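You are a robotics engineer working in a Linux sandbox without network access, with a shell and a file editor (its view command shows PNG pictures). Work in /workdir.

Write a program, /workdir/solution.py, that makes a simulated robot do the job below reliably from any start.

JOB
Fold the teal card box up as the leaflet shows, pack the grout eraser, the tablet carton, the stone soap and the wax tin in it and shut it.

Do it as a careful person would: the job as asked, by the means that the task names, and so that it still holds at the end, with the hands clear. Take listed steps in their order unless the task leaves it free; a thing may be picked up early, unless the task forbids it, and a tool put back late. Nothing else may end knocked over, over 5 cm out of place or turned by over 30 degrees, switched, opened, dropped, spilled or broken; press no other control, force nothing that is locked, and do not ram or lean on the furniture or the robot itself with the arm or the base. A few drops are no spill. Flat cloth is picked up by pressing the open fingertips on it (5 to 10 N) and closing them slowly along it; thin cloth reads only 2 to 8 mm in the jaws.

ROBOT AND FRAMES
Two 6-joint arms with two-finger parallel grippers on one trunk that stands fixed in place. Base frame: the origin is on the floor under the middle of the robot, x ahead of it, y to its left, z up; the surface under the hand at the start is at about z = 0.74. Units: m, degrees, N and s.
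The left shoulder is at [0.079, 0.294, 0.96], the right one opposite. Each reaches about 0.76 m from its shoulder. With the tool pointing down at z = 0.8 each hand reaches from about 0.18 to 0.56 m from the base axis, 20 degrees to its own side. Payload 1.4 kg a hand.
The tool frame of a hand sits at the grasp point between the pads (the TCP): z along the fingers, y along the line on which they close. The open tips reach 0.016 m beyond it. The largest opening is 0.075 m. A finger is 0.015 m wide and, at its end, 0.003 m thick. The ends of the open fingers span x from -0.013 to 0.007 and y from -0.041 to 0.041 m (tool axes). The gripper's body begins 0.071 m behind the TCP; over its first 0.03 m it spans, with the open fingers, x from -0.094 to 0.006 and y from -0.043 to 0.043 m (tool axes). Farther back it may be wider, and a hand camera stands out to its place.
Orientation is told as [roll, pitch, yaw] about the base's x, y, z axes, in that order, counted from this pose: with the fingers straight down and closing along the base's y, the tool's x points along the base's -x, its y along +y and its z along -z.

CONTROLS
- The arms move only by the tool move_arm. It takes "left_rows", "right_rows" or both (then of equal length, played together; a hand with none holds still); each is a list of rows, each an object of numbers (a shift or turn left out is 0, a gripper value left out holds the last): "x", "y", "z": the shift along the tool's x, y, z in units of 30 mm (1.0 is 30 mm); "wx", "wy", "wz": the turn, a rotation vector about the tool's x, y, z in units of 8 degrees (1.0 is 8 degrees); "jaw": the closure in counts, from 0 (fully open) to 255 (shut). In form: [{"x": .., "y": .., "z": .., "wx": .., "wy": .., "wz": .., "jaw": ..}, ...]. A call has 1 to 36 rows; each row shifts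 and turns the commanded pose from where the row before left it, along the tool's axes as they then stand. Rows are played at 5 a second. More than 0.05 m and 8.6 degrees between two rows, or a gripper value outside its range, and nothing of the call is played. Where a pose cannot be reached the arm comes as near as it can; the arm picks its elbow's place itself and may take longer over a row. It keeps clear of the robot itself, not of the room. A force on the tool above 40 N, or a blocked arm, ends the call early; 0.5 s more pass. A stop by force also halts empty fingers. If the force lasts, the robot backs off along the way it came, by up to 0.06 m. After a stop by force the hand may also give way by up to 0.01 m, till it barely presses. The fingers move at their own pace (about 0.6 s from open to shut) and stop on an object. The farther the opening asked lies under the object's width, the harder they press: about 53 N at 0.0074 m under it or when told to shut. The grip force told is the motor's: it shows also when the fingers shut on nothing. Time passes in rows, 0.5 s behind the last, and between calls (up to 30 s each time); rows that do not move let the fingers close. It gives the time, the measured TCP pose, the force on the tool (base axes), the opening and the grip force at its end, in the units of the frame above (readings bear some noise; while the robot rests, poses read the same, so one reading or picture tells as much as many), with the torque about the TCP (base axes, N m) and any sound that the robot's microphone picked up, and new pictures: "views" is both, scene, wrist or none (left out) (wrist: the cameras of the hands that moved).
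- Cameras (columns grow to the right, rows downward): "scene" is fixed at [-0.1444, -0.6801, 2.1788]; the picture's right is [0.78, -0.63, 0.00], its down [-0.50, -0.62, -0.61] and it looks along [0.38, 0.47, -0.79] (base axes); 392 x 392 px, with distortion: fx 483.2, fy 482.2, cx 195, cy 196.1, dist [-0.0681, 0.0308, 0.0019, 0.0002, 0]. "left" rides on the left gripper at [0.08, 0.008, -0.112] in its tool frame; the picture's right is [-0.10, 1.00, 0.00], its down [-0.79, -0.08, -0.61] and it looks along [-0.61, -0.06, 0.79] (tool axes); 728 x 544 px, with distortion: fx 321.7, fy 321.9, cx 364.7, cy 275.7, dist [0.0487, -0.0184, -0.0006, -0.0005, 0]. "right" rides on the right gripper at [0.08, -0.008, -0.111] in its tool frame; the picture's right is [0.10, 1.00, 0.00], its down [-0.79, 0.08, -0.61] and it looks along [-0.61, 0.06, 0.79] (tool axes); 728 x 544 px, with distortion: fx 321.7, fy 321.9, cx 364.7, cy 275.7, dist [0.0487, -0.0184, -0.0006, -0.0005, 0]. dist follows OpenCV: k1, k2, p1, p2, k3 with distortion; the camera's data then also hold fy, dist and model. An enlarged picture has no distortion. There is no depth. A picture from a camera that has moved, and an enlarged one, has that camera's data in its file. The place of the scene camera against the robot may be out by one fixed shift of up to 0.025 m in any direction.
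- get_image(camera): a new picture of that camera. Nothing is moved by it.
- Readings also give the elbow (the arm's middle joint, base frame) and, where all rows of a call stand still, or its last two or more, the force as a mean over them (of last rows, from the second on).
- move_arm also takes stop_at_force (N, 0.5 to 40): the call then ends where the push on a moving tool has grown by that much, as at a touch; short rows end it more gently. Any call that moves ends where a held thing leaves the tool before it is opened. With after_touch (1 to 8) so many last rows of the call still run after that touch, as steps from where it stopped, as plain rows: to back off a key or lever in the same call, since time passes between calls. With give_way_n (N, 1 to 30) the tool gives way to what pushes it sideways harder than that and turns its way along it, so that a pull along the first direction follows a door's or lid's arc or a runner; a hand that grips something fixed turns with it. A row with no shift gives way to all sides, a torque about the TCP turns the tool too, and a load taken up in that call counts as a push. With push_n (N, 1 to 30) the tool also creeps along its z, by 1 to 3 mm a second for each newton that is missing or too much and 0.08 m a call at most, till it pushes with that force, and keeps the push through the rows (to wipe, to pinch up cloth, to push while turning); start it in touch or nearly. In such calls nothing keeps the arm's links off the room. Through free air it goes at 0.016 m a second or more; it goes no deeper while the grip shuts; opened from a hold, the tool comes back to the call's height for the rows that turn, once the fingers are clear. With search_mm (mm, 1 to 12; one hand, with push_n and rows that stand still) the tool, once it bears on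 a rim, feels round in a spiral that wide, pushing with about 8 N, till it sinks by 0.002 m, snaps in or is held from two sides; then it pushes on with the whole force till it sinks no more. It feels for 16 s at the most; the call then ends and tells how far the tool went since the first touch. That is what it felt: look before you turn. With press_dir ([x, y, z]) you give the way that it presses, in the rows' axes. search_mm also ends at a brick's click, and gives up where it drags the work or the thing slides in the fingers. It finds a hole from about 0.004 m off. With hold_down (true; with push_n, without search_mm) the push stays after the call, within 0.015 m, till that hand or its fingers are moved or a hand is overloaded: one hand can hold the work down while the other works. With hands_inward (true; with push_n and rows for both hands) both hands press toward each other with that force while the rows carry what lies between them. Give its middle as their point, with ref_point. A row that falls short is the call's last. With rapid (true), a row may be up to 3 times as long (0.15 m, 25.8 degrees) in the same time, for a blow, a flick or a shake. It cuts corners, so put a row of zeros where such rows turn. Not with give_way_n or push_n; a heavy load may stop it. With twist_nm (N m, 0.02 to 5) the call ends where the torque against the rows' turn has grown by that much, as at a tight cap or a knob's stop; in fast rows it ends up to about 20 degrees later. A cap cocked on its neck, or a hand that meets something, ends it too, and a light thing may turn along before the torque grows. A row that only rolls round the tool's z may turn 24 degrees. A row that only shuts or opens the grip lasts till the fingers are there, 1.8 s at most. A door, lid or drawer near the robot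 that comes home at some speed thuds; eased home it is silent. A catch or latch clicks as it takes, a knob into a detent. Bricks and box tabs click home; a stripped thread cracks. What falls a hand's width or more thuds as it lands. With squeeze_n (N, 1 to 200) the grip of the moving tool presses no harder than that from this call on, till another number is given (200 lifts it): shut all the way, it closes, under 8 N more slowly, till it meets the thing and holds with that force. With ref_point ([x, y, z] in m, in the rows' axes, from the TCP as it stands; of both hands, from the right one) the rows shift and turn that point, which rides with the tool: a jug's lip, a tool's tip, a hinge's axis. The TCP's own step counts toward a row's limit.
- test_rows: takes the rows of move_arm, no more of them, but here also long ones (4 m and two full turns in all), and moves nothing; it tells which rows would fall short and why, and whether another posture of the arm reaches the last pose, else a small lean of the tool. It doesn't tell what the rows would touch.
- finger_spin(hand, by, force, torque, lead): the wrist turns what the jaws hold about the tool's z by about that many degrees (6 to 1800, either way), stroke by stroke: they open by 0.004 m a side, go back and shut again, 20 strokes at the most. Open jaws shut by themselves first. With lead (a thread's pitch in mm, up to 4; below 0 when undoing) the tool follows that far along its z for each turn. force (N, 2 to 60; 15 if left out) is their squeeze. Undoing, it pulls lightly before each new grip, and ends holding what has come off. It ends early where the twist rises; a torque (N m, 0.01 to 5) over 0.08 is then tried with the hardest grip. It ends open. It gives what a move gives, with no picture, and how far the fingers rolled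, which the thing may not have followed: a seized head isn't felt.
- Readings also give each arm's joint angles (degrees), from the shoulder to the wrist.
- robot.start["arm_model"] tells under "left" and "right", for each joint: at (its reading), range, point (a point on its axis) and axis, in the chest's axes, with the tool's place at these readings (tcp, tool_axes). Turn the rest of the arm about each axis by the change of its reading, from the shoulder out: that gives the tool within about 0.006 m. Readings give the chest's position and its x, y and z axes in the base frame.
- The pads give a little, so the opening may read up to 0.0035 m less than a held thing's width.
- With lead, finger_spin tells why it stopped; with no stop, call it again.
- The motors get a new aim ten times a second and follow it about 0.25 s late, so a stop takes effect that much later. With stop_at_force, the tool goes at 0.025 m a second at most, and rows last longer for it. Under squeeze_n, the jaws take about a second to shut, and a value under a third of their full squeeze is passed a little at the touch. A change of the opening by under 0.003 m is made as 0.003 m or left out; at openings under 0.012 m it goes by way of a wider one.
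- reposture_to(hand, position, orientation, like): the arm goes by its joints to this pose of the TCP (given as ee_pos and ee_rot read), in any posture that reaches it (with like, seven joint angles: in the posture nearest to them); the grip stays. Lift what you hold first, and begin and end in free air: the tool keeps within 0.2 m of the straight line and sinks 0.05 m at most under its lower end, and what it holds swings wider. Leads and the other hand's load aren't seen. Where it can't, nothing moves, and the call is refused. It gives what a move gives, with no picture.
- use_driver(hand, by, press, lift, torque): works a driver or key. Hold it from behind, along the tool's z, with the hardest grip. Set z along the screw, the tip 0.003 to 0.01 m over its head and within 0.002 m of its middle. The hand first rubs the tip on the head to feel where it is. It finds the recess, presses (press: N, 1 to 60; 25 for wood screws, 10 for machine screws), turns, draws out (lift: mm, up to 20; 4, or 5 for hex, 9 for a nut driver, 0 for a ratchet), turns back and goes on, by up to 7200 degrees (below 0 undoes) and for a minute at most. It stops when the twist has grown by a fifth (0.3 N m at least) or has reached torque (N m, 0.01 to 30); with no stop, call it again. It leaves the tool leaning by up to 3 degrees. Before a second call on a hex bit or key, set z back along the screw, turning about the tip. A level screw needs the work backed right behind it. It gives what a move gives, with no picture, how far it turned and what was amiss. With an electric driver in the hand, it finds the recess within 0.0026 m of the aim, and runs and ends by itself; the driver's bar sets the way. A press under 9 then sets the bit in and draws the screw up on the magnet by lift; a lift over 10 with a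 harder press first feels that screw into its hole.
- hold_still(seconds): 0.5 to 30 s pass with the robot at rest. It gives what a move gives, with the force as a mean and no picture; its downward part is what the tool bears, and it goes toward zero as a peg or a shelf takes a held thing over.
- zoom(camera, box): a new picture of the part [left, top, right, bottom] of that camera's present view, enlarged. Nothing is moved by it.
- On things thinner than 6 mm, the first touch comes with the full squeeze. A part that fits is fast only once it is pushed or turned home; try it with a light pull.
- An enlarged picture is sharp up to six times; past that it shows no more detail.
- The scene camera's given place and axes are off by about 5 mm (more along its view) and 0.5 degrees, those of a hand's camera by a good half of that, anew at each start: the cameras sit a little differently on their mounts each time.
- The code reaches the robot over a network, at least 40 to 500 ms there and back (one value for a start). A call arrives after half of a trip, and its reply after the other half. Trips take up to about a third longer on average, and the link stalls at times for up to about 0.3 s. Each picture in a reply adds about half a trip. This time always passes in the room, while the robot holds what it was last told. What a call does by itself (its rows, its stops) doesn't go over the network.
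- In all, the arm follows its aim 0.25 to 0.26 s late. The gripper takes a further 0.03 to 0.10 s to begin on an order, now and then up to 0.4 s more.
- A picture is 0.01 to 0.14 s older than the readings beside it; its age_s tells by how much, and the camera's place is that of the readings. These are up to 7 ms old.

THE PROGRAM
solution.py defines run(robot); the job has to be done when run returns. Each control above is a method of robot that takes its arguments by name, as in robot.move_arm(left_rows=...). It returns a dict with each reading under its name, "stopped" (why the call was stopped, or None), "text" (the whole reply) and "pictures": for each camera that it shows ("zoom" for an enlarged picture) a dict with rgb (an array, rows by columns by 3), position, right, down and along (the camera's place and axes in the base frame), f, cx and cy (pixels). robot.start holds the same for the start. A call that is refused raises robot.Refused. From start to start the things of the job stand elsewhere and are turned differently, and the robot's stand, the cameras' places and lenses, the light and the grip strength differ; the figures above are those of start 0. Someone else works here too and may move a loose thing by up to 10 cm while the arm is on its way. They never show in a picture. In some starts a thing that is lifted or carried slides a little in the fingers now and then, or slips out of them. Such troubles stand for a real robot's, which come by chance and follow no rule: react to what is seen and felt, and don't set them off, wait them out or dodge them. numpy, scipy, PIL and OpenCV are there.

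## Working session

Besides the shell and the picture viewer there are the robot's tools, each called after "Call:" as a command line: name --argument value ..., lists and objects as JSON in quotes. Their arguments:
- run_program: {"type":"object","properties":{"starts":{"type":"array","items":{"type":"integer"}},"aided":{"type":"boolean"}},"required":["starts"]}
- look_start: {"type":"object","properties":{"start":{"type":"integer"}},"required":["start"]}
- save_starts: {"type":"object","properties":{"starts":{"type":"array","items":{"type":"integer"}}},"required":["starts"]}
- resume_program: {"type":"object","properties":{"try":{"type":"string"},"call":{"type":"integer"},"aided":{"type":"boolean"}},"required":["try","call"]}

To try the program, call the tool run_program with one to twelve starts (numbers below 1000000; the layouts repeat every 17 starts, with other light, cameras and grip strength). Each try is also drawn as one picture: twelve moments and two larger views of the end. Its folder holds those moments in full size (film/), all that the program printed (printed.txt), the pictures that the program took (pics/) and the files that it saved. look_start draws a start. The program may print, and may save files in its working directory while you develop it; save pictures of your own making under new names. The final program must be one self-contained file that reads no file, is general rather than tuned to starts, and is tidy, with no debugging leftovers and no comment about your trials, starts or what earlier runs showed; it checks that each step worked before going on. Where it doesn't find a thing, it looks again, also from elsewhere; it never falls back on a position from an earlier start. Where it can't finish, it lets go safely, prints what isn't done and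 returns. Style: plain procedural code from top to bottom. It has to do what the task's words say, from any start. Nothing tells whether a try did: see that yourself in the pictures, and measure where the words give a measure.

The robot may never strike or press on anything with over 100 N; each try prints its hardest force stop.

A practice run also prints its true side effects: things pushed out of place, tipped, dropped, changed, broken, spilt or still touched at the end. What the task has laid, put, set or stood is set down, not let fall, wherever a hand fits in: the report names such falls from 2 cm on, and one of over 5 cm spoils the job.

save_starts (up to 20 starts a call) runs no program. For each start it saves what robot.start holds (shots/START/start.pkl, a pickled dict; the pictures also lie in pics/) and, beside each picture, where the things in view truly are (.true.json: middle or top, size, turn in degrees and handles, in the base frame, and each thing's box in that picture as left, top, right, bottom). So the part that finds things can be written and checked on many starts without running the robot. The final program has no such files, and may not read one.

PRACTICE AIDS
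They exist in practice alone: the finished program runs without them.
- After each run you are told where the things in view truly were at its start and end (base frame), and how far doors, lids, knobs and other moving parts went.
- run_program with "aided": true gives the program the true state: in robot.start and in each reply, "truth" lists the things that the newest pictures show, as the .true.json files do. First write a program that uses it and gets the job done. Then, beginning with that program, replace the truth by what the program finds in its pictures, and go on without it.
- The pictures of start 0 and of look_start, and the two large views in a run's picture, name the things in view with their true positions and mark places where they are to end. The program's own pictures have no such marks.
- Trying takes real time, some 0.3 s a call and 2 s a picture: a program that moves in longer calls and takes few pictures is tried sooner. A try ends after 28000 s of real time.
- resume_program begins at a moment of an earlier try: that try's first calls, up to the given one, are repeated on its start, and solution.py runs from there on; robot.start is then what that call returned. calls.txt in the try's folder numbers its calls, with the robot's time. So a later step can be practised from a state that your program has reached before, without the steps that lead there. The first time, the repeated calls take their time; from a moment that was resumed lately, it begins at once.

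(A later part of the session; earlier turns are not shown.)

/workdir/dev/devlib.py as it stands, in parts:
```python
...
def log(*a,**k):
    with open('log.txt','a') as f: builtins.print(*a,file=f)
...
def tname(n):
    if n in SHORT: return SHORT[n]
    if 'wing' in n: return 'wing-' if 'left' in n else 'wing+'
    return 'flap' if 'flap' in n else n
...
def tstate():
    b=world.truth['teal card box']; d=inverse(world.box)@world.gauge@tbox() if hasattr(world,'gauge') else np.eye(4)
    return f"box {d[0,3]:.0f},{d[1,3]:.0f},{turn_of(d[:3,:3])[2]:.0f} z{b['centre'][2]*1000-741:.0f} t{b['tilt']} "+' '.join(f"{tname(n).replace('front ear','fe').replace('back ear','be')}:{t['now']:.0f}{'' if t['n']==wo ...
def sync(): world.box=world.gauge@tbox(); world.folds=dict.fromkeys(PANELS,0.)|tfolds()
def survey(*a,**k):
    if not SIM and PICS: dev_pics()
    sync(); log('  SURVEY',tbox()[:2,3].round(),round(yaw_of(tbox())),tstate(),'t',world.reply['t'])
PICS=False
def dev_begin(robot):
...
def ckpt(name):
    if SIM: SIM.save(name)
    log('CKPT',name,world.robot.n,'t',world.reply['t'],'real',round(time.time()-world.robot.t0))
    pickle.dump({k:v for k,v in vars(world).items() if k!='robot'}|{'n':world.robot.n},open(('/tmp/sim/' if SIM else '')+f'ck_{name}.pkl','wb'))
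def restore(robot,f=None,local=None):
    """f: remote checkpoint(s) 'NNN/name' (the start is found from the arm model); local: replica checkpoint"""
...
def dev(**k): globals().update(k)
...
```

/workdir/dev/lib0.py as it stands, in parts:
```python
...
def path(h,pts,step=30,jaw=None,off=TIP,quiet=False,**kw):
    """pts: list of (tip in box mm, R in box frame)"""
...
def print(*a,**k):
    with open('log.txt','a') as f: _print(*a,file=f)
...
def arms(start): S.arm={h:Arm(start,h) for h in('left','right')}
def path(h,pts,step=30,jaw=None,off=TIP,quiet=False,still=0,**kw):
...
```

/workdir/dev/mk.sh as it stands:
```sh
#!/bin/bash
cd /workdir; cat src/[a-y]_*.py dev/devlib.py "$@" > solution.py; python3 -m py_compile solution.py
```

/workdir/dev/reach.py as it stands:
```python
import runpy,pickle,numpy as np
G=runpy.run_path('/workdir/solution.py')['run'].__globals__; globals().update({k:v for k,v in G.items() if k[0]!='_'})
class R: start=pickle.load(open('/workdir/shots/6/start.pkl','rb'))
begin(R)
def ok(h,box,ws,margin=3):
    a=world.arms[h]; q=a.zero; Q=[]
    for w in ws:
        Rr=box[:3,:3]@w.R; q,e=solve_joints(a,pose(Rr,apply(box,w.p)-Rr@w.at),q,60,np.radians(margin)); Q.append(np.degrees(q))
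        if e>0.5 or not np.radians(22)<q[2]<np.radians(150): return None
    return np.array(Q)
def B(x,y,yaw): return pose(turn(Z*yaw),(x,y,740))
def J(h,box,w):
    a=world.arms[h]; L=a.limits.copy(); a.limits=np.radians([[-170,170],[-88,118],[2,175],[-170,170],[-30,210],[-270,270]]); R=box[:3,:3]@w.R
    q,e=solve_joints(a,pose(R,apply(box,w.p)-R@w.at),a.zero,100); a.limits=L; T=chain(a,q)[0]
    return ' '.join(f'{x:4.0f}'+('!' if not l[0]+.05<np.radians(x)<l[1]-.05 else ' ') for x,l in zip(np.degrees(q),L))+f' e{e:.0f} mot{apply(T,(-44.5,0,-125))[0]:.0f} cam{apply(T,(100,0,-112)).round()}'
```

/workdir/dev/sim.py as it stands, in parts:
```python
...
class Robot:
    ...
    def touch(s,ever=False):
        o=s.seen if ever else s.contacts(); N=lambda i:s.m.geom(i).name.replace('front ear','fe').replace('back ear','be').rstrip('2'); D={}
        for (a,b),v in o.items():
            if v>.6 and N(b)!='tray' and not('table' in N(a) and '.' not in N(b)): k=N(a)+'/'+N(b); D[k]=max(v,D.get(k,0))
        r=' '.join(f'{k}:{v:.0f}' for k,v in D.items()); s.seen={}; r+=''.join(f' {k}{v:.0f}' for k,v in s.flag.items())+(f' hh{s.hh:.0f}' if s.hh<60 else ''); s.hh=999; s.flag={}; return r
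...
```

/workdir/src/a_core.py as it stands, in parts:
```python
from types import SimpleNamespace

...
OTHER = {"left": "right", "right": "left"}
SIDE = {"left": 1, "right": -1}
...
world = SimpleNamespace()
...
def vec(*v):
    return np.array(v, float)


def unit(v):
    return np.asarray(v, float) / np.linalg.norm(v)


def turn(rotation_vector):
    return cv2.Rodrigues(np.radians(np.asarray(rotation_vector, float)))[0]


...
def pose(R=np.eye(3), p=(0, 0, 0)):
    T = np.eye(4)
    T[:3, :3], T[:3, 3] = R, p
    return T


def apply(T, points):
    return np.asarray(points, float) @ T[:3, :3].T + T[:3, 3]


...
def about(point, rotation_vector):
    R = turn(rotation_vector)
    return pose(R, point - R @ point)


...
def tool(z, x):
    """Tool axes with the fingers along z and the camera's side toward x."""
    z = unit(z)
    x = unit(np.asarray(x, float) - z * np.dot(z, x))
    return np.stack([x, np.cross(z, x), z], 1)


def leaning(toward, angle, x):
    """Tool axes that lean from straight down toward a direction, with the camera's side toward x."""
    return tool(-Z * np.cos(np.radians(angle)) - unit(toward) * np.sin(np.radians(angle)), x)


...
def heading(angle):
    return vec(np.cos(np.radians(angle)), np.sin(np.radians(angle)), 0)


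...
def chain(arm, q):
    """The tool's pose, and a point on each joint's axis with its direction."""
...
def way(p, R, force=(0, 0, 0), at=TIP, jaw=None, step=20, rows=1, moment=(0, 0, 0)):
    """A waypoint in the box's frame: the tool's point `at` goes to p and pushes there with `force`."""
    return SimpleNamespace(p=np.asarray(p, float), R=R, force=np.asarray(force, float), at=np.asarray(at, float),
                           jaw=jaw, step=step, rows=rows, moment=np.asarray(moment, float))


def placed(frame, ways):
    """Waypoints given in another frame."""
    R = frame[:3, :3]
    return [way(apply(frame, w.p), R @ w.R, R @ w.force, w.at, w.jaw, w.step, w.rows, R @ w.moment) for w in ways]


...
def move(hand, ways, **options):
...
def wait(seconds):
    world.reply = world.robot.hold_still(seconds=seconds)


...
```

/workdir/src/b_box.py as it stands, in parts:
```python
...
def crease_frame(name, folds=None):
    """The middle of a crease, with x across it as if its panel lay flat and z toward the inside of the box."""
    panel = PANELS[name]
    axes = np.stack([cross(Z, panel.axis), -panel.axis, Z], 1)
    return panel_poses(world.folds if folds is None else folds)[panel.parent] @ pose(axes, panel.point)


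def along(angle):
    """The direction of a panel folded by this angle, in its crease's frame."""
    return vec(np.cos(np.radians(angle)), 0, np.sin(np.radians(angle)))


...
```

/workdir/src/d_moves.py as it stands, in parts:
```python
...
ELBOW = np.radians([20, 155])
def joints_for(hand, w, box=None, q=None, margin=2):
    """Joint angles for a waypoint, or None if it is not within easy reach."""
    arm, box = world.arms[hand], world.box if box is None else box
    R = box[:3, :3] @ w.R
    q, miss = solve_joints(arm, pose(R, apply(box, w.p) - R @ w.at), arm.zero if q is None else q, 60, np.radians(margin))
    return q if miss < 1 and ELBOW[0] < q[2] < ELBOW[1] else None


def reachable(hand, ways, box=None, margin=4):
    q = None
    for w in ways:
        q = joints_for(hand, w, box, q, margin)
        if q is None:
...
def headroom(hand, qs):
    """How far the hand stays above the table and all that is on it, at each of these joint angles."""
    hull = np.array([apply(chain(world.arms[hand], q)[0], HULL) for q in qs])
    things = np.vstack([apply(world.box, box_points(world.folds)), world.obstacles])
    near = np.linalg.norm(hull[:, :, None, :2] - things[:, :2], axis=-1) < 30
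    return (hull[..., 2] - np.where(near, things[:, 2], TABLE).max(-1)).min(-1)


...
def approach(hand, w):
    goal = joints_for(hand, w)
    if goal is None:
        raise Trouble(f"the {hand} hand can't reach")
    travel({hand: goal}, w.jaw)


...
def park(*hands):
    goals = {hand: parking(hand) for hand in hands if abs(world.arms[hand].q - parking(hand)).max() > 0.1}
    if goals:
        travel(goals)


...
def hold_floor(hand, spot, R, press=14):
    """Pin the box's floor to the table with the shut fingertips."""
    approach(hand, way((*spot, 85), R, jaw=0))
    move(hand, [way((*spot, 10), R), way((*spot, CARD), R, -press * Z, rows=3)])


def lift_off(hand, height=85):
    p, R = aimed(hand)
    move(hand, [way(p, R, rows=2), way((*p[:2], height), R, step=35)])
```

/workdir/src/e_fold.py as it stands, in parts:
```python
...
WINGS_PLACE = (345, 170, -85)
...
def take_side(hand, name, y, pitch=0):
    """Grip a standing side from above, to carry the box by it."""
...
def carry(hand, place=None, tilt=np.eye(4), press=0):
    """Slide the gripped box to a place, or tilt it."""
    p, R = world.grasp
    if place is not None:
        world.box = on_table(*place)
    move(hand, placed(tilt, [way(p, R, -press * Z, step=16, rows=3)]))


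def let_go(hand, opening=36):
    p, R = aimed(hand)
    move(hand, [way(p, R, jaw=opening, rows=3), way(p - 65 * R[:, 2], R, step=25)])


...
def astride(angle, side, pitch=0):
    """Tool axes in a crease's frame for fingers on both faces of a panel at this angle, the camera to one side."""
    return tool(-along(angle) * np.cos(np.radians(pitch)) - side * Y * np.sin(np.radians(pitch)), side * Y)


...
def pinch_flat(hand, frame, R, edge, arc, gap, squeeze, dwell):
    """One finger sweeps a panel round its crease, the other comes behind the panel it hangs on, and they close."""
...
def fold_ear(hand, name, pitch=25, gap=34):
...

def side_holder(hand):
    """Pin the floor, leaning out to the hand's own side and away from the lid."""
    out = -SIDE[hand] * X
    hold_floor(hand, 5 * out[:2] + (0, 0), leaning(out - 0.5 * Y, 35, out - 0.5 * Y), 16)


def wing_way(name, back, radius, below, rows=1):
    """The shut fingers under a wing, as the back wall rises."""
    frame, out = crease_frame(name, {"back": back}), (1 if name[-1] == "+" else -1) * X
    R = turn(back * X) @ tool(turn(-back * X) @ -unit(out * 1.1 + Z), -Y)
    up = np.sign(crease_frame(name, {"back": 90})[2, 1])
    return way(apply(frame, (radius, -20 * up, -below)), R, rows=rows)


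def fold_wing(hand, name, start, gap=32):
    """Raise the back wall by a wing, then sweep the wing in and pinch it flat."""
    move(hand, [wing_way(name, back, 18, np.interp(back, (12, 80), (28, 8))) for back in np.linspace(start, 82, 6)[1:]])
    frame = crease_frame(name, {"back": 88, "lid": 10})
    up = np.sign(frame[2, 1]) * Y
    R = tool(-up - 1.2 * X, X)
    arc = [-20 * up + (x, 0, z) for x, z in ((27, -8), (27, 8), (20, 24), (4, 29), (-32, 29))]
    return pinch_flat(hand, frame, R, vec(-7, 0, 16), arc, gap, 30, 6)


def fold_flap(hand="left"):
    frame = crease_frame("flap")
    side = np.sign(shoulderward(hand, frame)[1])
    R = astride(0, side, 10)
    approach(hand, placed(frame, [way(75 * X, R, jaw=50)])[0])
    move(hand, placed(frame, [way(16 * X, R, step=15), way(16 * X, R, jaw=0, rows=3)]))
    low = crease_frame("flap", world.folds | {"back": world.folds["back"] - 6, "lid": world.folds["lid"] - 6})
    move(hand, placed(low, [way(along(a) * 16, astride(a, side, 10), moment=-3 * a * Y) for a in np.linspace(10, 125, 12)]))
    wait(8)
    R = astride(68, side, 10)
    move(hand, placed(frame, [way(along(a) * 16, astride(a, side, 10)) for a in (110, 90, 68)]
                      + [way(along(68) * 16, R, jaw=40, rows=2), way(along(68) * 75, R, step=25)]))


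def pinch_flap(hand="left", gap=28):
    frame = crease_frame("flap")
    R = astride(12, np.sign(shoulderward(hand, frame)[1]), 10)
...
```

View /workdir/dev/scenes.png

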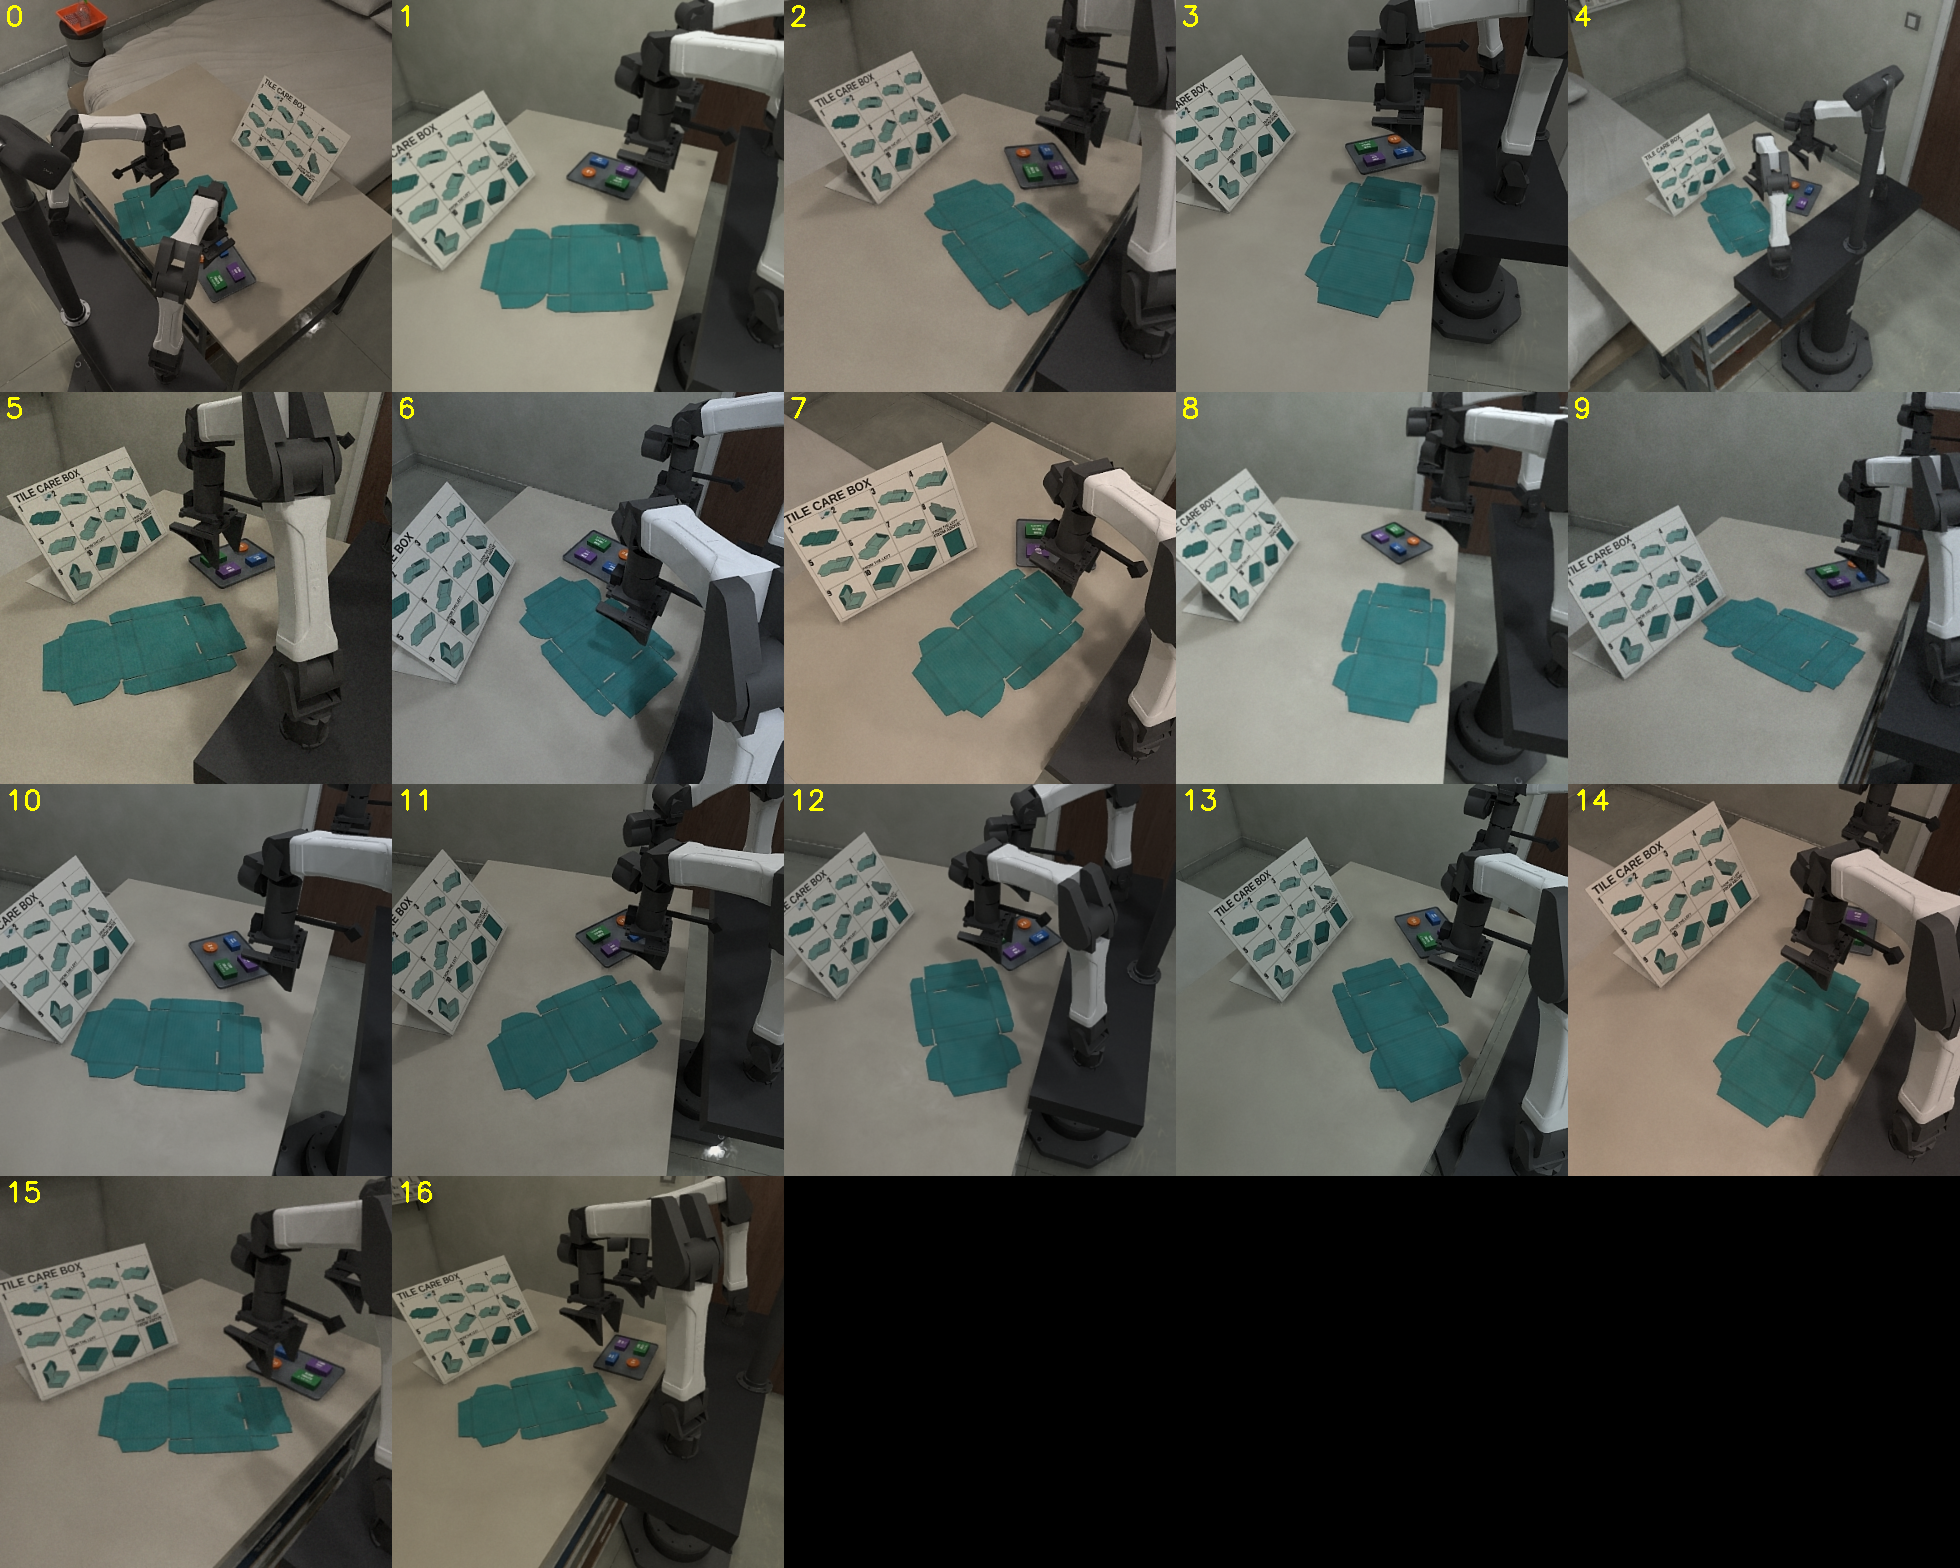

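```bash
cd /workdir; python3 - <<'E'
import re
p='src/d_moves.py'; s=open(p).read()
s=s.replace('''    return q if miss < 1 and ELBOW[0] < q[2] < ELBOW[1] else None
''','''    return q if miss < 1 and ELBOW[0] < q[2] < ELBOW[1] else None


def clear_of_body(hand, q):
    motor, camera = apply(chain(world.arms[hand], q)[0], [(-44, 0, -125), (100, 0, -112)])
    return motor[0] > 240 and camera[0] > 170
''')
s+='''

def viewpoint(hand, target, azimuths, slants=(45, 38, 30, 52), distances=(380, 430, 480), rise=18):
    """Joint angles from which the hand's camera sees the target above its fingers, or None."""
    arm = world.arms[hand]
    sight = arm.camera[:3, :3] @ vec(0, -np.sin(np.radians(rise)), np.cos(np.radians(rise)))
    for distance, slant, azimuth in product(distances, slants, azimuths):
        R = leaning(heading(azimuth), slant, heading(azimuth)) @ tool(sight, X).T
        w = way(target - distance * R @ sight, R, at=arm.camera[:3, 3])
        q = joints_for(hand, w, np.eye(4), margin=6)
        if q is not None and clear_of_body(hand, q) and headroom(hand, [q])[0] > 35:
            return q
    return None
'''
open(p,'w').write(s)
p='src/a_core.py'; s=open(p).read()
s=s.replace('from types import','from itertools import product\nfrom types import')
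open(p,'w').write(s)
p='src/e_fold.py'; s=open(p).read()
a=s.index('def side_holder'); b=s.index('def fold_flap')
s=s[:a]+'''def side_holder(hand):
    """Pin the floor, leaning out to the hand's own side and away from the lid."""
    out = -SIDE[hand] * X
    hold_floor(hand, 12 * out[:2], leaning(out - 0.3 * Y, 40, out - 0.3 * Y), 16)


def wing_way(name, back, radius, below, rows=1):
    """The shut fingers under a wing, as the back wall rises."""
    frame, out = crease_frame(name, {"back": back}), (1 if name[-1] == "+" else -1) * X
    R = turn(back * X) @ tool(turn(-back * X) @ -unit(out * 1.1 + Z - 0.35 * Y), -Y)
    up = np.sign(crease_frame(name, {"back": 90})[2, 1])
    return way(apply(frame, (radius, -20 * up, -below)), R, rows=rows)


def start_back():
    """The right hand tips the box up so that the left can get under a wing and bend the back up."""
    take_side("right", "side+", 0, 8)
    tilt = about(vec(0, -66.5, 0), 13 * X)
    carry("right", tilt=tilt)
    under = placed(tilt, [wing_way("wing-", 0, *spot) for spot in ((65, -10), (55, 30), (14, 34))])
    approach("left", way(under[0].p, under[0].R, jaw=0))
    move("left", under[1:])
    carry("right", press=12)
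    move("left", [wing_way("wing-", back, 16, 22) for back in (35, 50, 65)])
    wait(2)
    move("left", [wing_way("wing-", 30, 16, 22), wing_way("wing-", 30, 60, 10)])
    park("left")
    let_go("right")


def fold_wing(hand, name, gap=32):
    """Raise the back wall by a wing, then sweep the wing in and pinch it flat."""
    start = world.folds["back"] + world.folds["lid"] / 2
    ways = [wing_way(name, start, *spot) for spot in ((65, -10), (55, 26), (18, 28))]
    approach(hand, way(ways[0].p, ways[0].R, jaw=0))
    move(hand, ways[1:] + [wing_way(name, back, 18, np.interp(back, (30, 85), (26, 6))) for back in np.linspace(start, 88, 5)[1:]])
    frame = crease_frame(name, {"back": 88, "lid": 10})
    up = np.sign(frame[2, 1]) * Y
    R = tool(-up - 1.2 * X, X)
    arc = [-20 * up + (x, 0, z) for x, z in ((27, -8), (27, 8), (20, 24), (4, 29), (-32, 29))]
    return pinch_flat(hand, frame, R, vec(-7, 0, 16), arc, gap, 30, 6)


'''+s[b:]
open(p,'w').write(s)
E
cat > dev/k3.py <<'E'
def run(robot):
    restore(robot,local='front'); dev(QUIET=1)
    take_side('left','side-',0); carry('left',WINGS_PLACE); let_go('left'); survey()
    for hand,name in (('right','back ear+'),('left','back ear-')):
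        side_holder(OTHER[hand]); log('thick',fold_ear(hand,name)); lift_off(OTHER[hand]); park(OTHER[hand]); park(hand); survey()
    ckpt('bears')
    dev(QUIET=0,SPLIT=1,VIEW=dict(eye=(-.5,-1,.5),at=(0,40,70),span=450))
    start_back(); survey(); ckpt('back')
E
dev/mk.sh dev/k3.py && timeout 500 python3 dev/sim.py 1 335 340 -82 2>&1 | cut -c1-260
```

```text
  SURVEY [345. 170.] -85 box 0,0,0 z-0 t0 front:90 inner:90 fe-:91 side-:89 fe+:91 side+:89 top:90 t 180.2
   NEAR {} 32
thick 4.71363912014925
   NEAR {} 28
  SURVEY [345. 169.] -85 box 0,0,0 z-0 t0 front:90 inner:90 fe-:91 side-:89 be+:94 fe+:91 side+:89 top:90 t 201.9
   NEAR {} 36
   NEAR {} 30
thick 4.496822531571802
   NEAR {} 29
  SURVEY [345. 170.] -85 box 0,0,0 z-0 t0 front:90 inner:90 be-:94 fe-:91 side-:89 be+:94 fe+:91 side+:89 top:90 t 224.6
CKPT bears 95 t 224.6 real 7
97 take_side r [87 0 15] e[1 -1 -2] r[0 0 0] F[0 1 2] w36 g0 | box -0,-0,-0 z-0 t0 front:90 inner:90 be-:94 fe-:91 side-:89 be+:94 fe+:91 side+:89 top:90 | top/fe+:2 top/fe-:2
98 take_side r [87 0 15] e[1 0 -2] r[0 0 0] F[0 1 2] w3 g53 | box 1,0,0 z0 t0 front:90 inner:90 be-:94 fe-:91 side-:89 be+:94 fe+:91 side+:89 top:90 | top/fe+:2 top/fe-:2 r.f+/side+:27 r.f-/side+:31
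99 carry r [87 -5 30] e[0 -3 -2] r[0 0 0] F[-2 2 -3] w3 g53 | box 0,-5,0 z15 t13 back:-3 front:90 inner:90 be-:94 fe-:91 side-:89 lid:-2 be+:94 fe+:91 side+:89 top:90 | r.f+/side+:28 r.f-/side+:31 top/fe-:2 top/fe+:3
101 start_back l [-137 166 24] e[1 -1 -1] r[0 0 0] F[-1 -4 3] w-3 g38 | box 0,-5,0 z15 t13 back:-3 front:90 inner:90 be-:94 fe-:91 side-:89 lid:-2 be+:94 fe+:91 side+:89 top:90 | r.f+/side+:30 r.f-/side+:30 top/fe+:3 top/fe-:3
102 start_back l [-96 166 20] e[-3 2 -1] r[0 0 0] F[0 4 -3] w-3 g38 | box 2,-4,-0 z14 t12 back:-2 front:90 inner:90 be-:94 fe-:91 side-:89 lid:-2 be+:94 fe+:91 side+:89 top:90 | r.f+/side+:29 r.f-/side+:29 top/fe+:3 top/fe-:3 l.f-/wing-:1
103 carry r [87 0 15] e[3 -4 -2] r[0 -1 -1] F[2 -3 15] w3 g53 | box 3,-2,-1 z4 t2 back:11 front:90 inner:90 be-:94 fe-:91 wing-:9 side-:89 lid:6 be+:94 fe+:91 side+:92 top:90 | l.f-/wing-:4 r.f+/side+:35 r.f-/side+:32 top/fe-:2 top/side+:4
104 start_back l [-98 160 40] e[-6 -2 -6] r[-1 1 0] F[-1 -1 -3] w-3 g38 | box 3,-2,-1 z3 t2 back:17 front:90 inner:90 be-:94 fe-:91 wing-:10 side-:89 lid:10 be+:94 fe+:91 side+:92 top:90 | l.f-/wing-:3 r.f+/side+:40 r.f-/side+:32 top/side+:9 top/fe-:2
105 start_back l [-98 147 63] e[-8 -1 -7] r[0 2 1] F[-1 3 -5] w-3 g38 | box 3,-2,-1 z3 t2 back:26 front:90 inner:90 be-:94 fe-:91 wing-:14 side-:89 lid:15 be+:94 fe+:91 side+:92 top:90 | l.f-/wing-:2 r.f+/side+:48 r.f-/side+:34 top/side+:11 top/fe-:2
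106 start_back l [-98 128 81] e[-11 1 -7] r[0 2 1] F[-2 4 -5] w-3 g38 | box 3,-2,-0 z4 t2 back:39 front:90 inner:90 be-:94 fe-:91 wing-:16 side-:89 lid:16 be+:94 fe+:91 side+:92 top:90 | l.f-/wing-:3 r.f+/side+:49 r.f-/side+:36 top/side+:12 top/fe-:3
108 start_back l [-98 163 32] e[-7 -1 -6] r[0 1 1] F[-1 -3 2] w-3 g38 | box 3,-2,-0 z4 t2 back:18 front:90 inner:90 be-:94 fe-:91 wing-:3 side-:89 be+:94 fe+:91 side+:92 top:90 | l.f-/wing-:3 r.f+/side+:48 r.f-/side+:35 top/side+:11 top/fe-:3
109 start_back l [-142 157 42] e[-2 0 0] r[0 0 0] F[-1 -3 3] w-3 g38 | box 3,-2,-0 z-0 t0 back:16 front:90 inner:90 be-:94 fe-:91 side-:89 be+:94 fe+:91 side+:89 top:90 | l.f-/wing-:1 r.f+/side+:31 r.f-/side+:30 top/side+:1 top/fe-:3
111 let_go r [87 0 15] e[8 -5 -12] r[-2 -2 0] F[1 -1 -2] w36 g0 | box 1,-2,-1 z-0 t0 back:14 front:90 inner:90 be-:94 fe-:91 side-:89 be+:94 fe+:91 side+:89 top:90 | r.f+/side+:31 r.f-/side+:30 top/fe-:2 inner/fe+:1 top/fe+:2 r.f+/floor:10
112 let_go r [88 -9 80] e[-1 1 2] r[0 0 0] F[1 0 -2] w36 g0 | box 1,-2,-1 z-0 t0 back:14 front:90 inner:90 be-:94 fe-:91 side-:89 be+:94 fe+:91 side+:89 top:90 | top/fe+:2 top/fe-:2
  SURVEY [343. 169.] -85 box 0,0,0 z-0 t0 back:14 front:90 inner:90 be-:94 fe-:91 side-:89 be+:94 fe+:91 side+:89 top:90 t 250.4
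CKPT back 112 t 250.4 real 10
 sim 250 s real 10 s
```

```bash
cd /workdir; python3 - <<'E'
p='src/e_fold.py'; s=open(p).read()
s=s.replace('''for back in (35, 50, 65)])
    wait(2)
    move("left", [wing_way("wing-", 30, 16, 22), wing_way("wing-", 30, 60, 10)])''','''for back in (35, 55)] + [wing_way("wing-", 75, 14, 10), wing_way("wing-", 88, 14, 2)])
    wait(3)
    move("left", [wing_way("wing-", 65, 16, 18), wing_way("wing-", 40, 16, 26), wing_way("wing-", 40, 60, 15)])''')
s=s.replace('''[way(p, R, jaw=opening, rows=3), way(p - 65''','''[way(p, R), way(p, R, jaw=opening, rows=3), way(p - 65''')
open(p,'w').write(s)
p='dev/devlib.py'; s=open(p).read()
s=s.replace("""if 'now' in t and abs(t['now'])>1.5)""","""if 'now' in t and abs(t['now'])>1.5 and not(tname(n) in HIDE and abs(t['now']-91)<6))""").replace("PICS=False","PICS=False; HIDE=()")
open(p,'w').write(s)
p='dev/sim.py'; s=open(p).read()
s=s.replace("if v>.6 and N(b)!='tray'","if v>.6 and not(N(a) in('top','inner') and '.' not in N(b) and N(b)[:2] in('fe','si')) and N(b)!='tray'")
open(p,'w').write(s)
E
cat > dev/k3.py <<'E'
def run(robot):
    restore(robot,local='bears'); dev(QUIET=1,HIDE=('front','top','inner','front ear+','front ear-','back ear+','back ear-','side+','side-'))
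    start_back(); survey(); ckpt('back')
    dev(QUIET=0,SPLIT=1,VIEW=dict(eye=(-.5,-1,.9),at=(0,40,70),span=450))
    side_holder('right'); log('thick',fold_wing('left','wing-')); lift_off('right'); park('left','right'); survey(); ckpt('wing')
E
dev/mk.sh dev/k3.py && timeout 500 python3 dev/sim.py 1 335 340 -82 2>&1 | cut -c1-260
```

```text
  SURVEY [343. 166.] -85 box 0,0,0 z-0 t0 back:32 wing-:6 lid:4 t 249.3
CKPT back 106 t 249.3 real 3
108 hold_floor r [12 0 10] e[1 -2 -3] r[0 0 0] F[0 0 1] w-3 g38 | box -0,0,-0 z-0 t0 back:32 wing-:6 lid:4 | 
109 hold_floor r [12 0 3] e[2 -2 3] r[-1 0 0] F[2 -1 21] w-3 g38 | box 1,-0,-0 z-0 t0 back:32 wing-:6 lid:4 | r.f+/floor:15 r.f-/floor:13
111 fold_wing l [-137 163 35] e[2 -1 -2] r[0 0 0] F[0 -3 2] w-3 g38 | box 2,-0,-0 z-0 t0 back:32 wing-:6 lid:4 | r.f+/floor:16 r.f-/floor:13
112 fold_wing l [-100 164 33] e[2 0 0] r[0 0 0] F[1 3 -3] w-3 g38 | box 3,-0,-0 z-0 t0 back:32 wing-:6 lid:4 | r.f+/floor:22 r.f-/floor:19 l.f-/wing-:1
113 fold_wing l [-100 148 60] e[-4 0 -2] r[0 1 0] F[-1 3 -3] w-3 g38 | box 4,-0,-1 z-0 t0 back:39 wing-:10 lid:9 | r.f+/floor:22 r.f-/floor:19 l.f-/wing-:3
114 fold_wing l [-100 127 80] e[-9 2 -4] r[0 2 1] F[-1 4 -4] w-3 g38 | box 5,1,-2 z-0 t0 back:44 wing-:15 lid:12 | l.f-/wing-:8 r.f+/floor:25 r.f-/floor:22
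115 fold_wing l [-100 102 94] e[-2 3 -1] r[1 1 0] F[0 3 -3] w-3 g38 | box 6,2,-3 z-0 t0 back:35 wing-:6 lid:6 | l.f-/wing-:4 r.f+/floor:22 r.f-/floor:20 l.f+/wing-:4
116 fold_wing l [-100 76 100] e[-1 0 -1] r[0 1 0] F[1 4 -3] w-3 g38 | box 6,2,-3 z-0 t0 back:33 wing-:6 lid:5 | r.f+/floor:22 r.f-/floor:21
117 pinch_flat l [-109 69 100] e[0 -1 0] r[0 0 0] F[0 -3 3] w32 g0 | box 7,2,-3 z-0 t0 back:31 wing-:6 lid:4 | r.f+/floor:22 r.f-/floor:20
118 pinch_flat l [-109 53 98] e[0 0 0] r[0 0 0] F[1 3 -3] w32 g0 | box 7,2,-3 z-0 t0 back:32 wing-:6 lid:4 | r.f+/floor:22 r.f-/floor:20
119 pinch_flat l [-102 37 96] e[0 0 0] r[0 0 0] F[0 3 -4] w32 g0 | box 8,2,-3 z-0 t0 back:32 wing-:6 lid:4 | r.f+/floor:22 r.f-/floor:20
120 pinch_flat l [-86 32 95] e[0 0 0] r[0 0 0] F[1 3 -4] w32 g0 | box 8,2,-3 z-0 t0 back:32 wing-:6 lid:4 | r.f+/floor:22 r.f-/floor:20
121 pinch_flat l [-50 32 95] e[1 0 0] r[0 0 0] F[1 4 -4] w32 g0 | box 8,2,-3 z-0 t0 back:32 wing-:6 lid:4 | r.f+/floor:22 r.f-/floor:20 hh59
122 pinch_flat l [-50 59 99] e[1 0 1] r[0 0 0] F[-1 -4 4] w-2 g30 | box 9,2,-3 z-0 t0 back:32 wing-:6 lid:4 | r.f+/floor:22 r.f-/floor:20 hh59
123 pinch_flat l [-50 59 99] e[1 0 1] r[0 0 0] F[-1 -4 4] w-2 g30 | box 9,2,-3 z-0 t0 back:32 wing-:6 lid:4 | r.f+/floor:22 r.f-/floor:20
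125 pinch_flat l [-50 48 98] e[1 0 0] r[0 0 0] F[2 4 -4] w32 g0 | box 10,1,-4 z-0 t0 back:32 wing-:6 lid:4 | r.f+/floor:22 r.f-/floor:20 hh56
126 pinch_flat l [-104 42 142] e[-1 0 1] r[0 0 0] F[0 0 -3] w32 g0 | box 10,1,-4 z-0 t0 back:32 wing-:6 lid:4 | r.f+/floor:22 r.f-/floor:20
thick -2.116356005899777
127 lift_off r [12 0 3] e[1 2 4] r[0 0 0] F[3 -1 5] w-3 g38 | box 5,3,-4 z-0 t0 back:32 wing-:6 lid:4 | r.f+/floor:22 r.f-/floor:20
128 lift_off r [12 0 85] e[-3 1 6] r[0 1 0] F[0 0 -1] w-3 g38 | box 5,3,-4 z-0 t0 back:32 wing-:6 lid:4 | r.f-/floor:4 r.f+/floor:3
  SURVEY [347. 161.] -89 box 0,0,0 z-0 t0 back:32 wing-:6 lid:4 t 285.1
CKPT wing 129 t 285.1 real 8
 sim 285 s real 8 s
```

```bash
cd /workdir; cat > /tmp/r.py <<'E'
import sys; sys.path.insert(0,'/workdir/dev')
from reach import *
def ww(name, back, radius, below, k, yy):
    frame, out = crease_frame(name, {"back": back}), (1 if name[-1] == "+" else -1) * X
    R = turn(back * X) @ tool(turn(-back * X) @ -unit(out * k + Z + yy * Y), -Y)
    up = np.sign(crease_frame(name, {"back": 90})[2, 1])
    return way(apply(frame, (radius, -20 * up, -below)), R)
for box in [(345,170,-85),(345,190,-68)]:
  for k,yy in ((1.6,0),(1.6,-0.3)):
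    print(box,k,yy)
    for h,n,bs in (('left','wing-',(13,32,60,88)),('right','wing+',(45,88))):
        for b in bs: print('  ',h,b,J(h,B(*box),ww(n,b,55 if b<50 else 15,20,k,yy)))
print(np.degrees(world.arms['left'].limits).T)
E
python3 /tmp/r.py
```

```text
(345, 170, -85) 1.6 0
   left 13  -21    87    31    86!   35   -39  e0 mot531 cam[390. 431. 795.]
   left 32  -20    75    46    82    35   -55  e0 mot521 cam[392. 446. 804.]
   left 60  -15    53    76    67    34   -75  e0 mot484 cam[399. 426. 813.]
   left 88  -17    38    98    63    34  -109  e0 mot419 cam[408. 436. 821.]
   right 45   23    67    56    31    36    -8  e0 mot548 cam[ 442. -103.  809.]
   right 88   32    44    88    12    41   -43  e0 mot453 cam[453. -81. 821.]
(345, 170, -85) 1.6 -0.3
   left 13  -22    71    64    56    32   -28  e0 mot508 cam[372. 415. 786.]
   left 32  -21    62    71    57    32   -44  e0 mot499 cam[374. 430. 797.]
   left 60  -16    44    93    45    32   -59  e0 mot464 cam[376. 412. 810.]
   left 88  -17    29   111    43    32   -91  e0 mot401 cam[379. 430. 820.]
   right 45   24    58    77     7    42     3  e0 mot527 cam[420. -92. 804.]
   right 88   34    40    99    -4    49   -30  e0 mot435 cam[423. -80. 820.]
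(345, 190, -68) 1.6 0
   left 13  -32    66    76    55    34   -30  e0 mot444 cam[312. 453. 795.]
   left 32  -32    57    82    56    34   -46  e0 mot437 cam[309. 468. 804.]
   left 60  -26    39   101    46    32   -63  e0 mot417 cam[322. 450. 813.]
   left 88  -26    24   119    44    32   -95  e0 mot357 cam[327. 463. 821.]
   right 45   28    94     2!   73    32   -27  e84 mot529 cam[441. -82. 804.]
   right 88   34    78    22    62    34   -65  e0 mot503 cam[522. -18. 821.]
(345, 190, -68) 1.6 -0.3
   left 13  -34    57    94    31    32   -19  e0 mot422 cam[300. 432. 786.]
   left 32  -33    49    99    34    32   -33  e0 mot415 cam[296. 447. 797.]
   left 60  -26    32   115    24    32   -46  e0 mot397 cam[304. 431. 810.]
   left 88  -26    16   131    23    33   -75  e0 mot341 cam[301. 448. 820.]
   right 45   28    94     2!   58    35   -13  e40 mot551 cam[457. -57. 802.]
   right 88   35    59    61    28    38   -47  e0 mot486 cam[493. -26. 820.]
[[-148.  -88.    2.  -88.    2. -118.]
 [ 173.  118.  175.   88.  178.  118.]]
```

```bash
cd /workdir; python3 - <<'E'
p='src/e_fold.py'; s=open(p).read()
s=s.replace('out * 1.1 + Z - 0.35 * Y','out * 1.6 + Z - 0.2 * Y')
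s=s.replace('''((65, -10), (55, 30), (14, 34))''','''((65, -10), (55, 24), (14, 27))''')
s=s.replace('''[wing_way("wing-", back, 16, 22) for back in (35, 55)] + [wing_way("wing-", 75, 14, 10), wing_way("wing-", 88, 14, 2)])''','''[wing_way("wing-", back, 12, 20) for back in (35, 55, 70, 88)])''')
s=s.replace('''((65, -10), (55, 26), (18, 28))''','''((65, -10), (55, 26), (12, 28))''')
s=s.replace('''wing_way(name, back, 18, np.interp(back, (30, 85), (26, 6)))''','''wing_way(name, back, 12, np.interp(back, (30, 85), (22, 10)))''')
s=s.replace('((27, -8), (27, 8), (20, 24), (4, 29), (-32, 29))','((20, -8), (20, 12), (14, 27), (0, 31), (-32, 29))')
open(p,'w').write(s)
E
dev/mk.sh dev/k3.py && timeout 500 python3 dev/sim.py 1 335 340 -82 2>&1 | cut -c1-200 | sed 's/r.f+.floor:[0-9]* r.f-.floor:[0-9]*//'
```

```text
  SURVEY [342. 167.] -84 box 0,0,0 z-0 t0 back:28 wing-:5 lid:4 t 249.5
CKPT back 106 t 249.5 real 3
108 hold_floor r [12 0 10] e[1 -2 -3] r[0 0 0] F[0 0 1] w-3 g38 | box -0,0,-0 z-0 t0 back:28 wing-:5 lid:4 | 
109 hold_floor r [12 0 3] e[2 -2 3] r[-1 0 0] F[2 -1 21] w-3 g38 | box 1,-0,-0 z-0 t0 back:28 wing-:5 lid:4 | 
111 fold_wing l [-137 165 29] e[2 -1 -3] r[0 0 0] F[0 -3 2] w-3 g38 | box 3,-0,-0 z-0 t0 back:28 wing-:5 lid:4 | 
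112 fold_wing l [-94 166 27] e[2 0 0] r[0 0 0] F[1 3 -3] w-3 g38 | box 3,-1,-0 z-0 t0 back:28 wing-:5 lid:4 | 
113 fold_wing l [-94 150 58] e[-1 2 1] r[0 0 0] F[0 4 -3] w-3 g38 | box 4,-0,-1 z-0 t0 back:37 wing-:10 lid:11 |  l.f-/wing-:3
114 fold_wing l [-94 130 78] e[-4 4 -1] r[1 1 0] F[-1 4 -3] w-3 g38 | box 4,0,-1 z-0 t0 back:44 wing-:14 lid:17 | l.f-/wing-:5 
115 fold_wing l [-94 106 92] e[-8 7 -1] r[1 1 1] F[-2 4 -3] w-3 g38 | box 5,1,-1 z-0 t0 back:52 wing-:20 lid:22 | l.f-/wing-:7 
116 fold_wing l [-94 80 99] e[-10 9 -2] r[2 2 1] F[-2 5 -4] w-3 g38 | box 5,2,-2 z-0 t0 back:61 wing-:26 lid:27 | l.f-/wing-:6 
117 pinch_flat l [-102 69 100] e[-2 3 0] r[1 1 0] F[0 3 -2] w32 g0 | box 5,2,-2 z-0 t0 back:18 wing-:7 lid:-2 | l.f-/wing-:7  l.f+/wing-:2
118 pinch_flat l [-102 49 98] e[-1 -1 -1] r[0 0 0] F[1 3 -4] w32 g0 | box 6,1,-2 z-0 t0 back:34 wing-:7 lid:10 | 
119 pinch_flat l [-96 34 96] e[-1 -1 -1] r[0 0 0] F[0 3 -4] w32 g0 | box 6,1,-2 z-0 t0 back:29 wing-:7 lid:6 | 
120 pinch_flat l [-82 30 95] e[0 0 -1] r[0 0 0] F[1 3 -4] w32 g0 | box 7,1,-2 z-0 t0 back:31 wing-:7 lid:7 | 
121 pinch_flat l [-50 32 95] e[0 0 0] r[0 0 0] F[1 4 -4] w32 g0 | box 7,1,-2 z-0 t0 back:31 wing-:7 lid:7 |  hh59
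122 pinch_flat l [-50 59 99] e[0 0 0] r[0 0 0] F[-2 -4 4] w-2 g30 | box 8,1,-2 z-0 t0 back:30 wing-:7 lid:7 |  hh60
123 pinch_flat l [-50 59 99] e[0 0 0] r[0 0 0] F[-2 -4 4] w-2 g30 | box 8,1,-2 z-0 t0 back:30 wing-:7 lid:7 | 
125 pinch_flat l [-50 48 98] e[0 0 -1] r[0 0 0] F[1 4 -4] w32 g0 | box 10,1,-3 z-0 t0 back:30 wing-:7 lid:7 |  hh57
126 pinch_flat l [-104 42 142] e[-1 0 1] r[0 0 0] F[0 0 -3] w32 g0 | box 10,1,-3 z-0 t0 back:30 wing-:7 lid:7 | 
thick -2.116356005901987
127 lift_off r [12 0 3] e[1 2 4] r[0 0 0] F[3 -1 5] w-3 g38 | box 5,3,-3 z-0 t0 back:30 wing-:7 lid:7 | 
128 lift_off r [12 0 85] e[-3 1 6] r[0 1 0] F[0 0 -1] w-3 g38 | box 5,3,-3 z-0 t0 back:30 wing-:7 lid:7 | 
  SURVEY [345. 161.] -87 box 0,0,0 z-0 t0 back:30 wing-:7 lid:7 t 285.7
CKPT wing 129 t 285.7 real 8
 sim 286 s real 8 s
```

```bash
cd /workdir; cat > /tmp/r.py <<'E'
import sys; sys.path.insert(0,'/workdir/dev')
from reach import *
a=world.arms['left']; print(a.points[0])
# crease frame at distance rho straight ahead of the shoulder; phi: heading of flat panel (90 = to the left)
for pitch in (0,15,28):
  print('pitch',pitch)
  for phi in (90,75,60,45,30,15,0):
    s=''
    for rho in (260,300,340,380,420,460):
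        F=pose(turn(phi*Z),(a.points[0][0]+rho,a.points[0][1],741.4)); side=-1 if phi<90.1 and phi>0 else 1; side=np.sign((F[:3,:3].T@-X)[1]+1e-6)
        good=[]
        q=None
        for t in list(range(90,161,5)):
            q=joints_for('left',way(along(t)*21,astride(t,side,pitch)),F,q,3)
            if q is None: break
            good.append(t)
        q=None
        for t in list(range(85,29,-5)):
            q=joints_for('left',way(along(t)*21,astride(t,side,pitch)),F,q,3)
            if q is None: break
            good.append(t)
        s+=f' | {rho}: '+(f'{min(good):3d}-{max(good):3d}' if good else '   -   ')
    print('  phi',phi,s)
E
python3 /tmp/r.py
```

```text
[ 60.  299.9 919.2]
pitch 0
  phi 90  | 260:  30-160 | 300:  30-160 | 340:  30-155 | 380:  30-150 | 420:  40-140 | 460:  50-130
  phi 75  | 260:  30-160 | 300:  35-160 | 340:  40-160 | 380:  45-160 | 420:  55-160 | 460:  70-160
  phi 60  | 260:  35-160 | 300:  40-160 | 340:  50-160 | 380:  55-160 | 420:  65-160 | 460:  80-160
  phi 45  | 260:  40-160 | 300:  50-160 | 340:  55-160 | 380:  65-160 | 420:  70-160 | 460:  80-160
  phi 30  | 260:  45-115 | 300:  50-135 | 340:  60-160 | 380:  65-160 | 420:  75-160 | 460:  80-160
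  phi 15  | 260:  50-110 | 300:  55-120 | 340:  60-130 | 380:  65-150 | 420:  75-155 | 460:  80-160
  phi 0  | 260:  50-105 | 300:  55-110 | 340:  60-120 | 380:  65-130 | 420:  75-150 | 460:  80-155
pitch 15
  phi 90  | 260:  30-160 | 300:  30-160 | 340:  30-160 | 380:  30-160 | 420:  30-160 | 460:  30-160
  phi 75  | 260:  30-160 | 300:  30-160 | 340:  30-160 | 380:  30-160 | 420:  35-160 | 460:  45-160
  phi 60  | 260:  30-160 | 300:  35-160 | 340:  40-160 | 380:  45-160 | 420:  50-160 | 460:  60-160
  phi 45  | 260:  35-105 | 300:  40-120 | 340:  45-160 | 380:  55-160 | 420:  60-160 | 460:  70-160
  phi 30  | 260:  40-105 | 300:  50-115 | 340:  55-125 | 380:  60-150 | 420:  65-155 | 460:  75-160
  phi 15  | 260:  45-100 | 300:  50-110 | 340:  60-120 | 380:  65-130 | 420:  70-150 | 460:  75-155
  phi 0  | 260:  50-105 | 300:  55-110 | 340:  60-120 | 380:  65-130 | 420:  75-150 | 460:  80-150
pitch 28
  phi 90  | 260:    -    | 300:  30-160 | 340:  30-160 | 380:  30-160 | 420:  30-160 | 460:  30-160
  phi 75  | 260:  30- 85 | 300:  30-160 | 340:  30-160 | 380:  30-160 | 420:  30-160 | 460:  30-160
  phi 60  | 260:  30- 90 | 300:  30-105 | 340:  30-160 | 380:  35-160 | 420:  40-160 | 460:  45-160
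  phi 45  | 260:  30- 95 | 300:  35-105 | 340:  40-115 | 380:  45-150 | 420:  50-155 | 460:  60-160
  phi 30  | 260:  40- 95 | 300:  45-105 | 340:  50-115 | 380:  55-125 | 420:  60-145 | 460:  70-150
  phi 15  | 260:  45-100 | 300:  50-110 | 340:  55-115 | 380:  65-130 | 420:  70-145 | 460:  75-150
  phi 0  | 260:  50-105 | 300:  55-115 | 340:  60-125 | 380:  70-135 | 420:  75-150 | 460:  80-155
```

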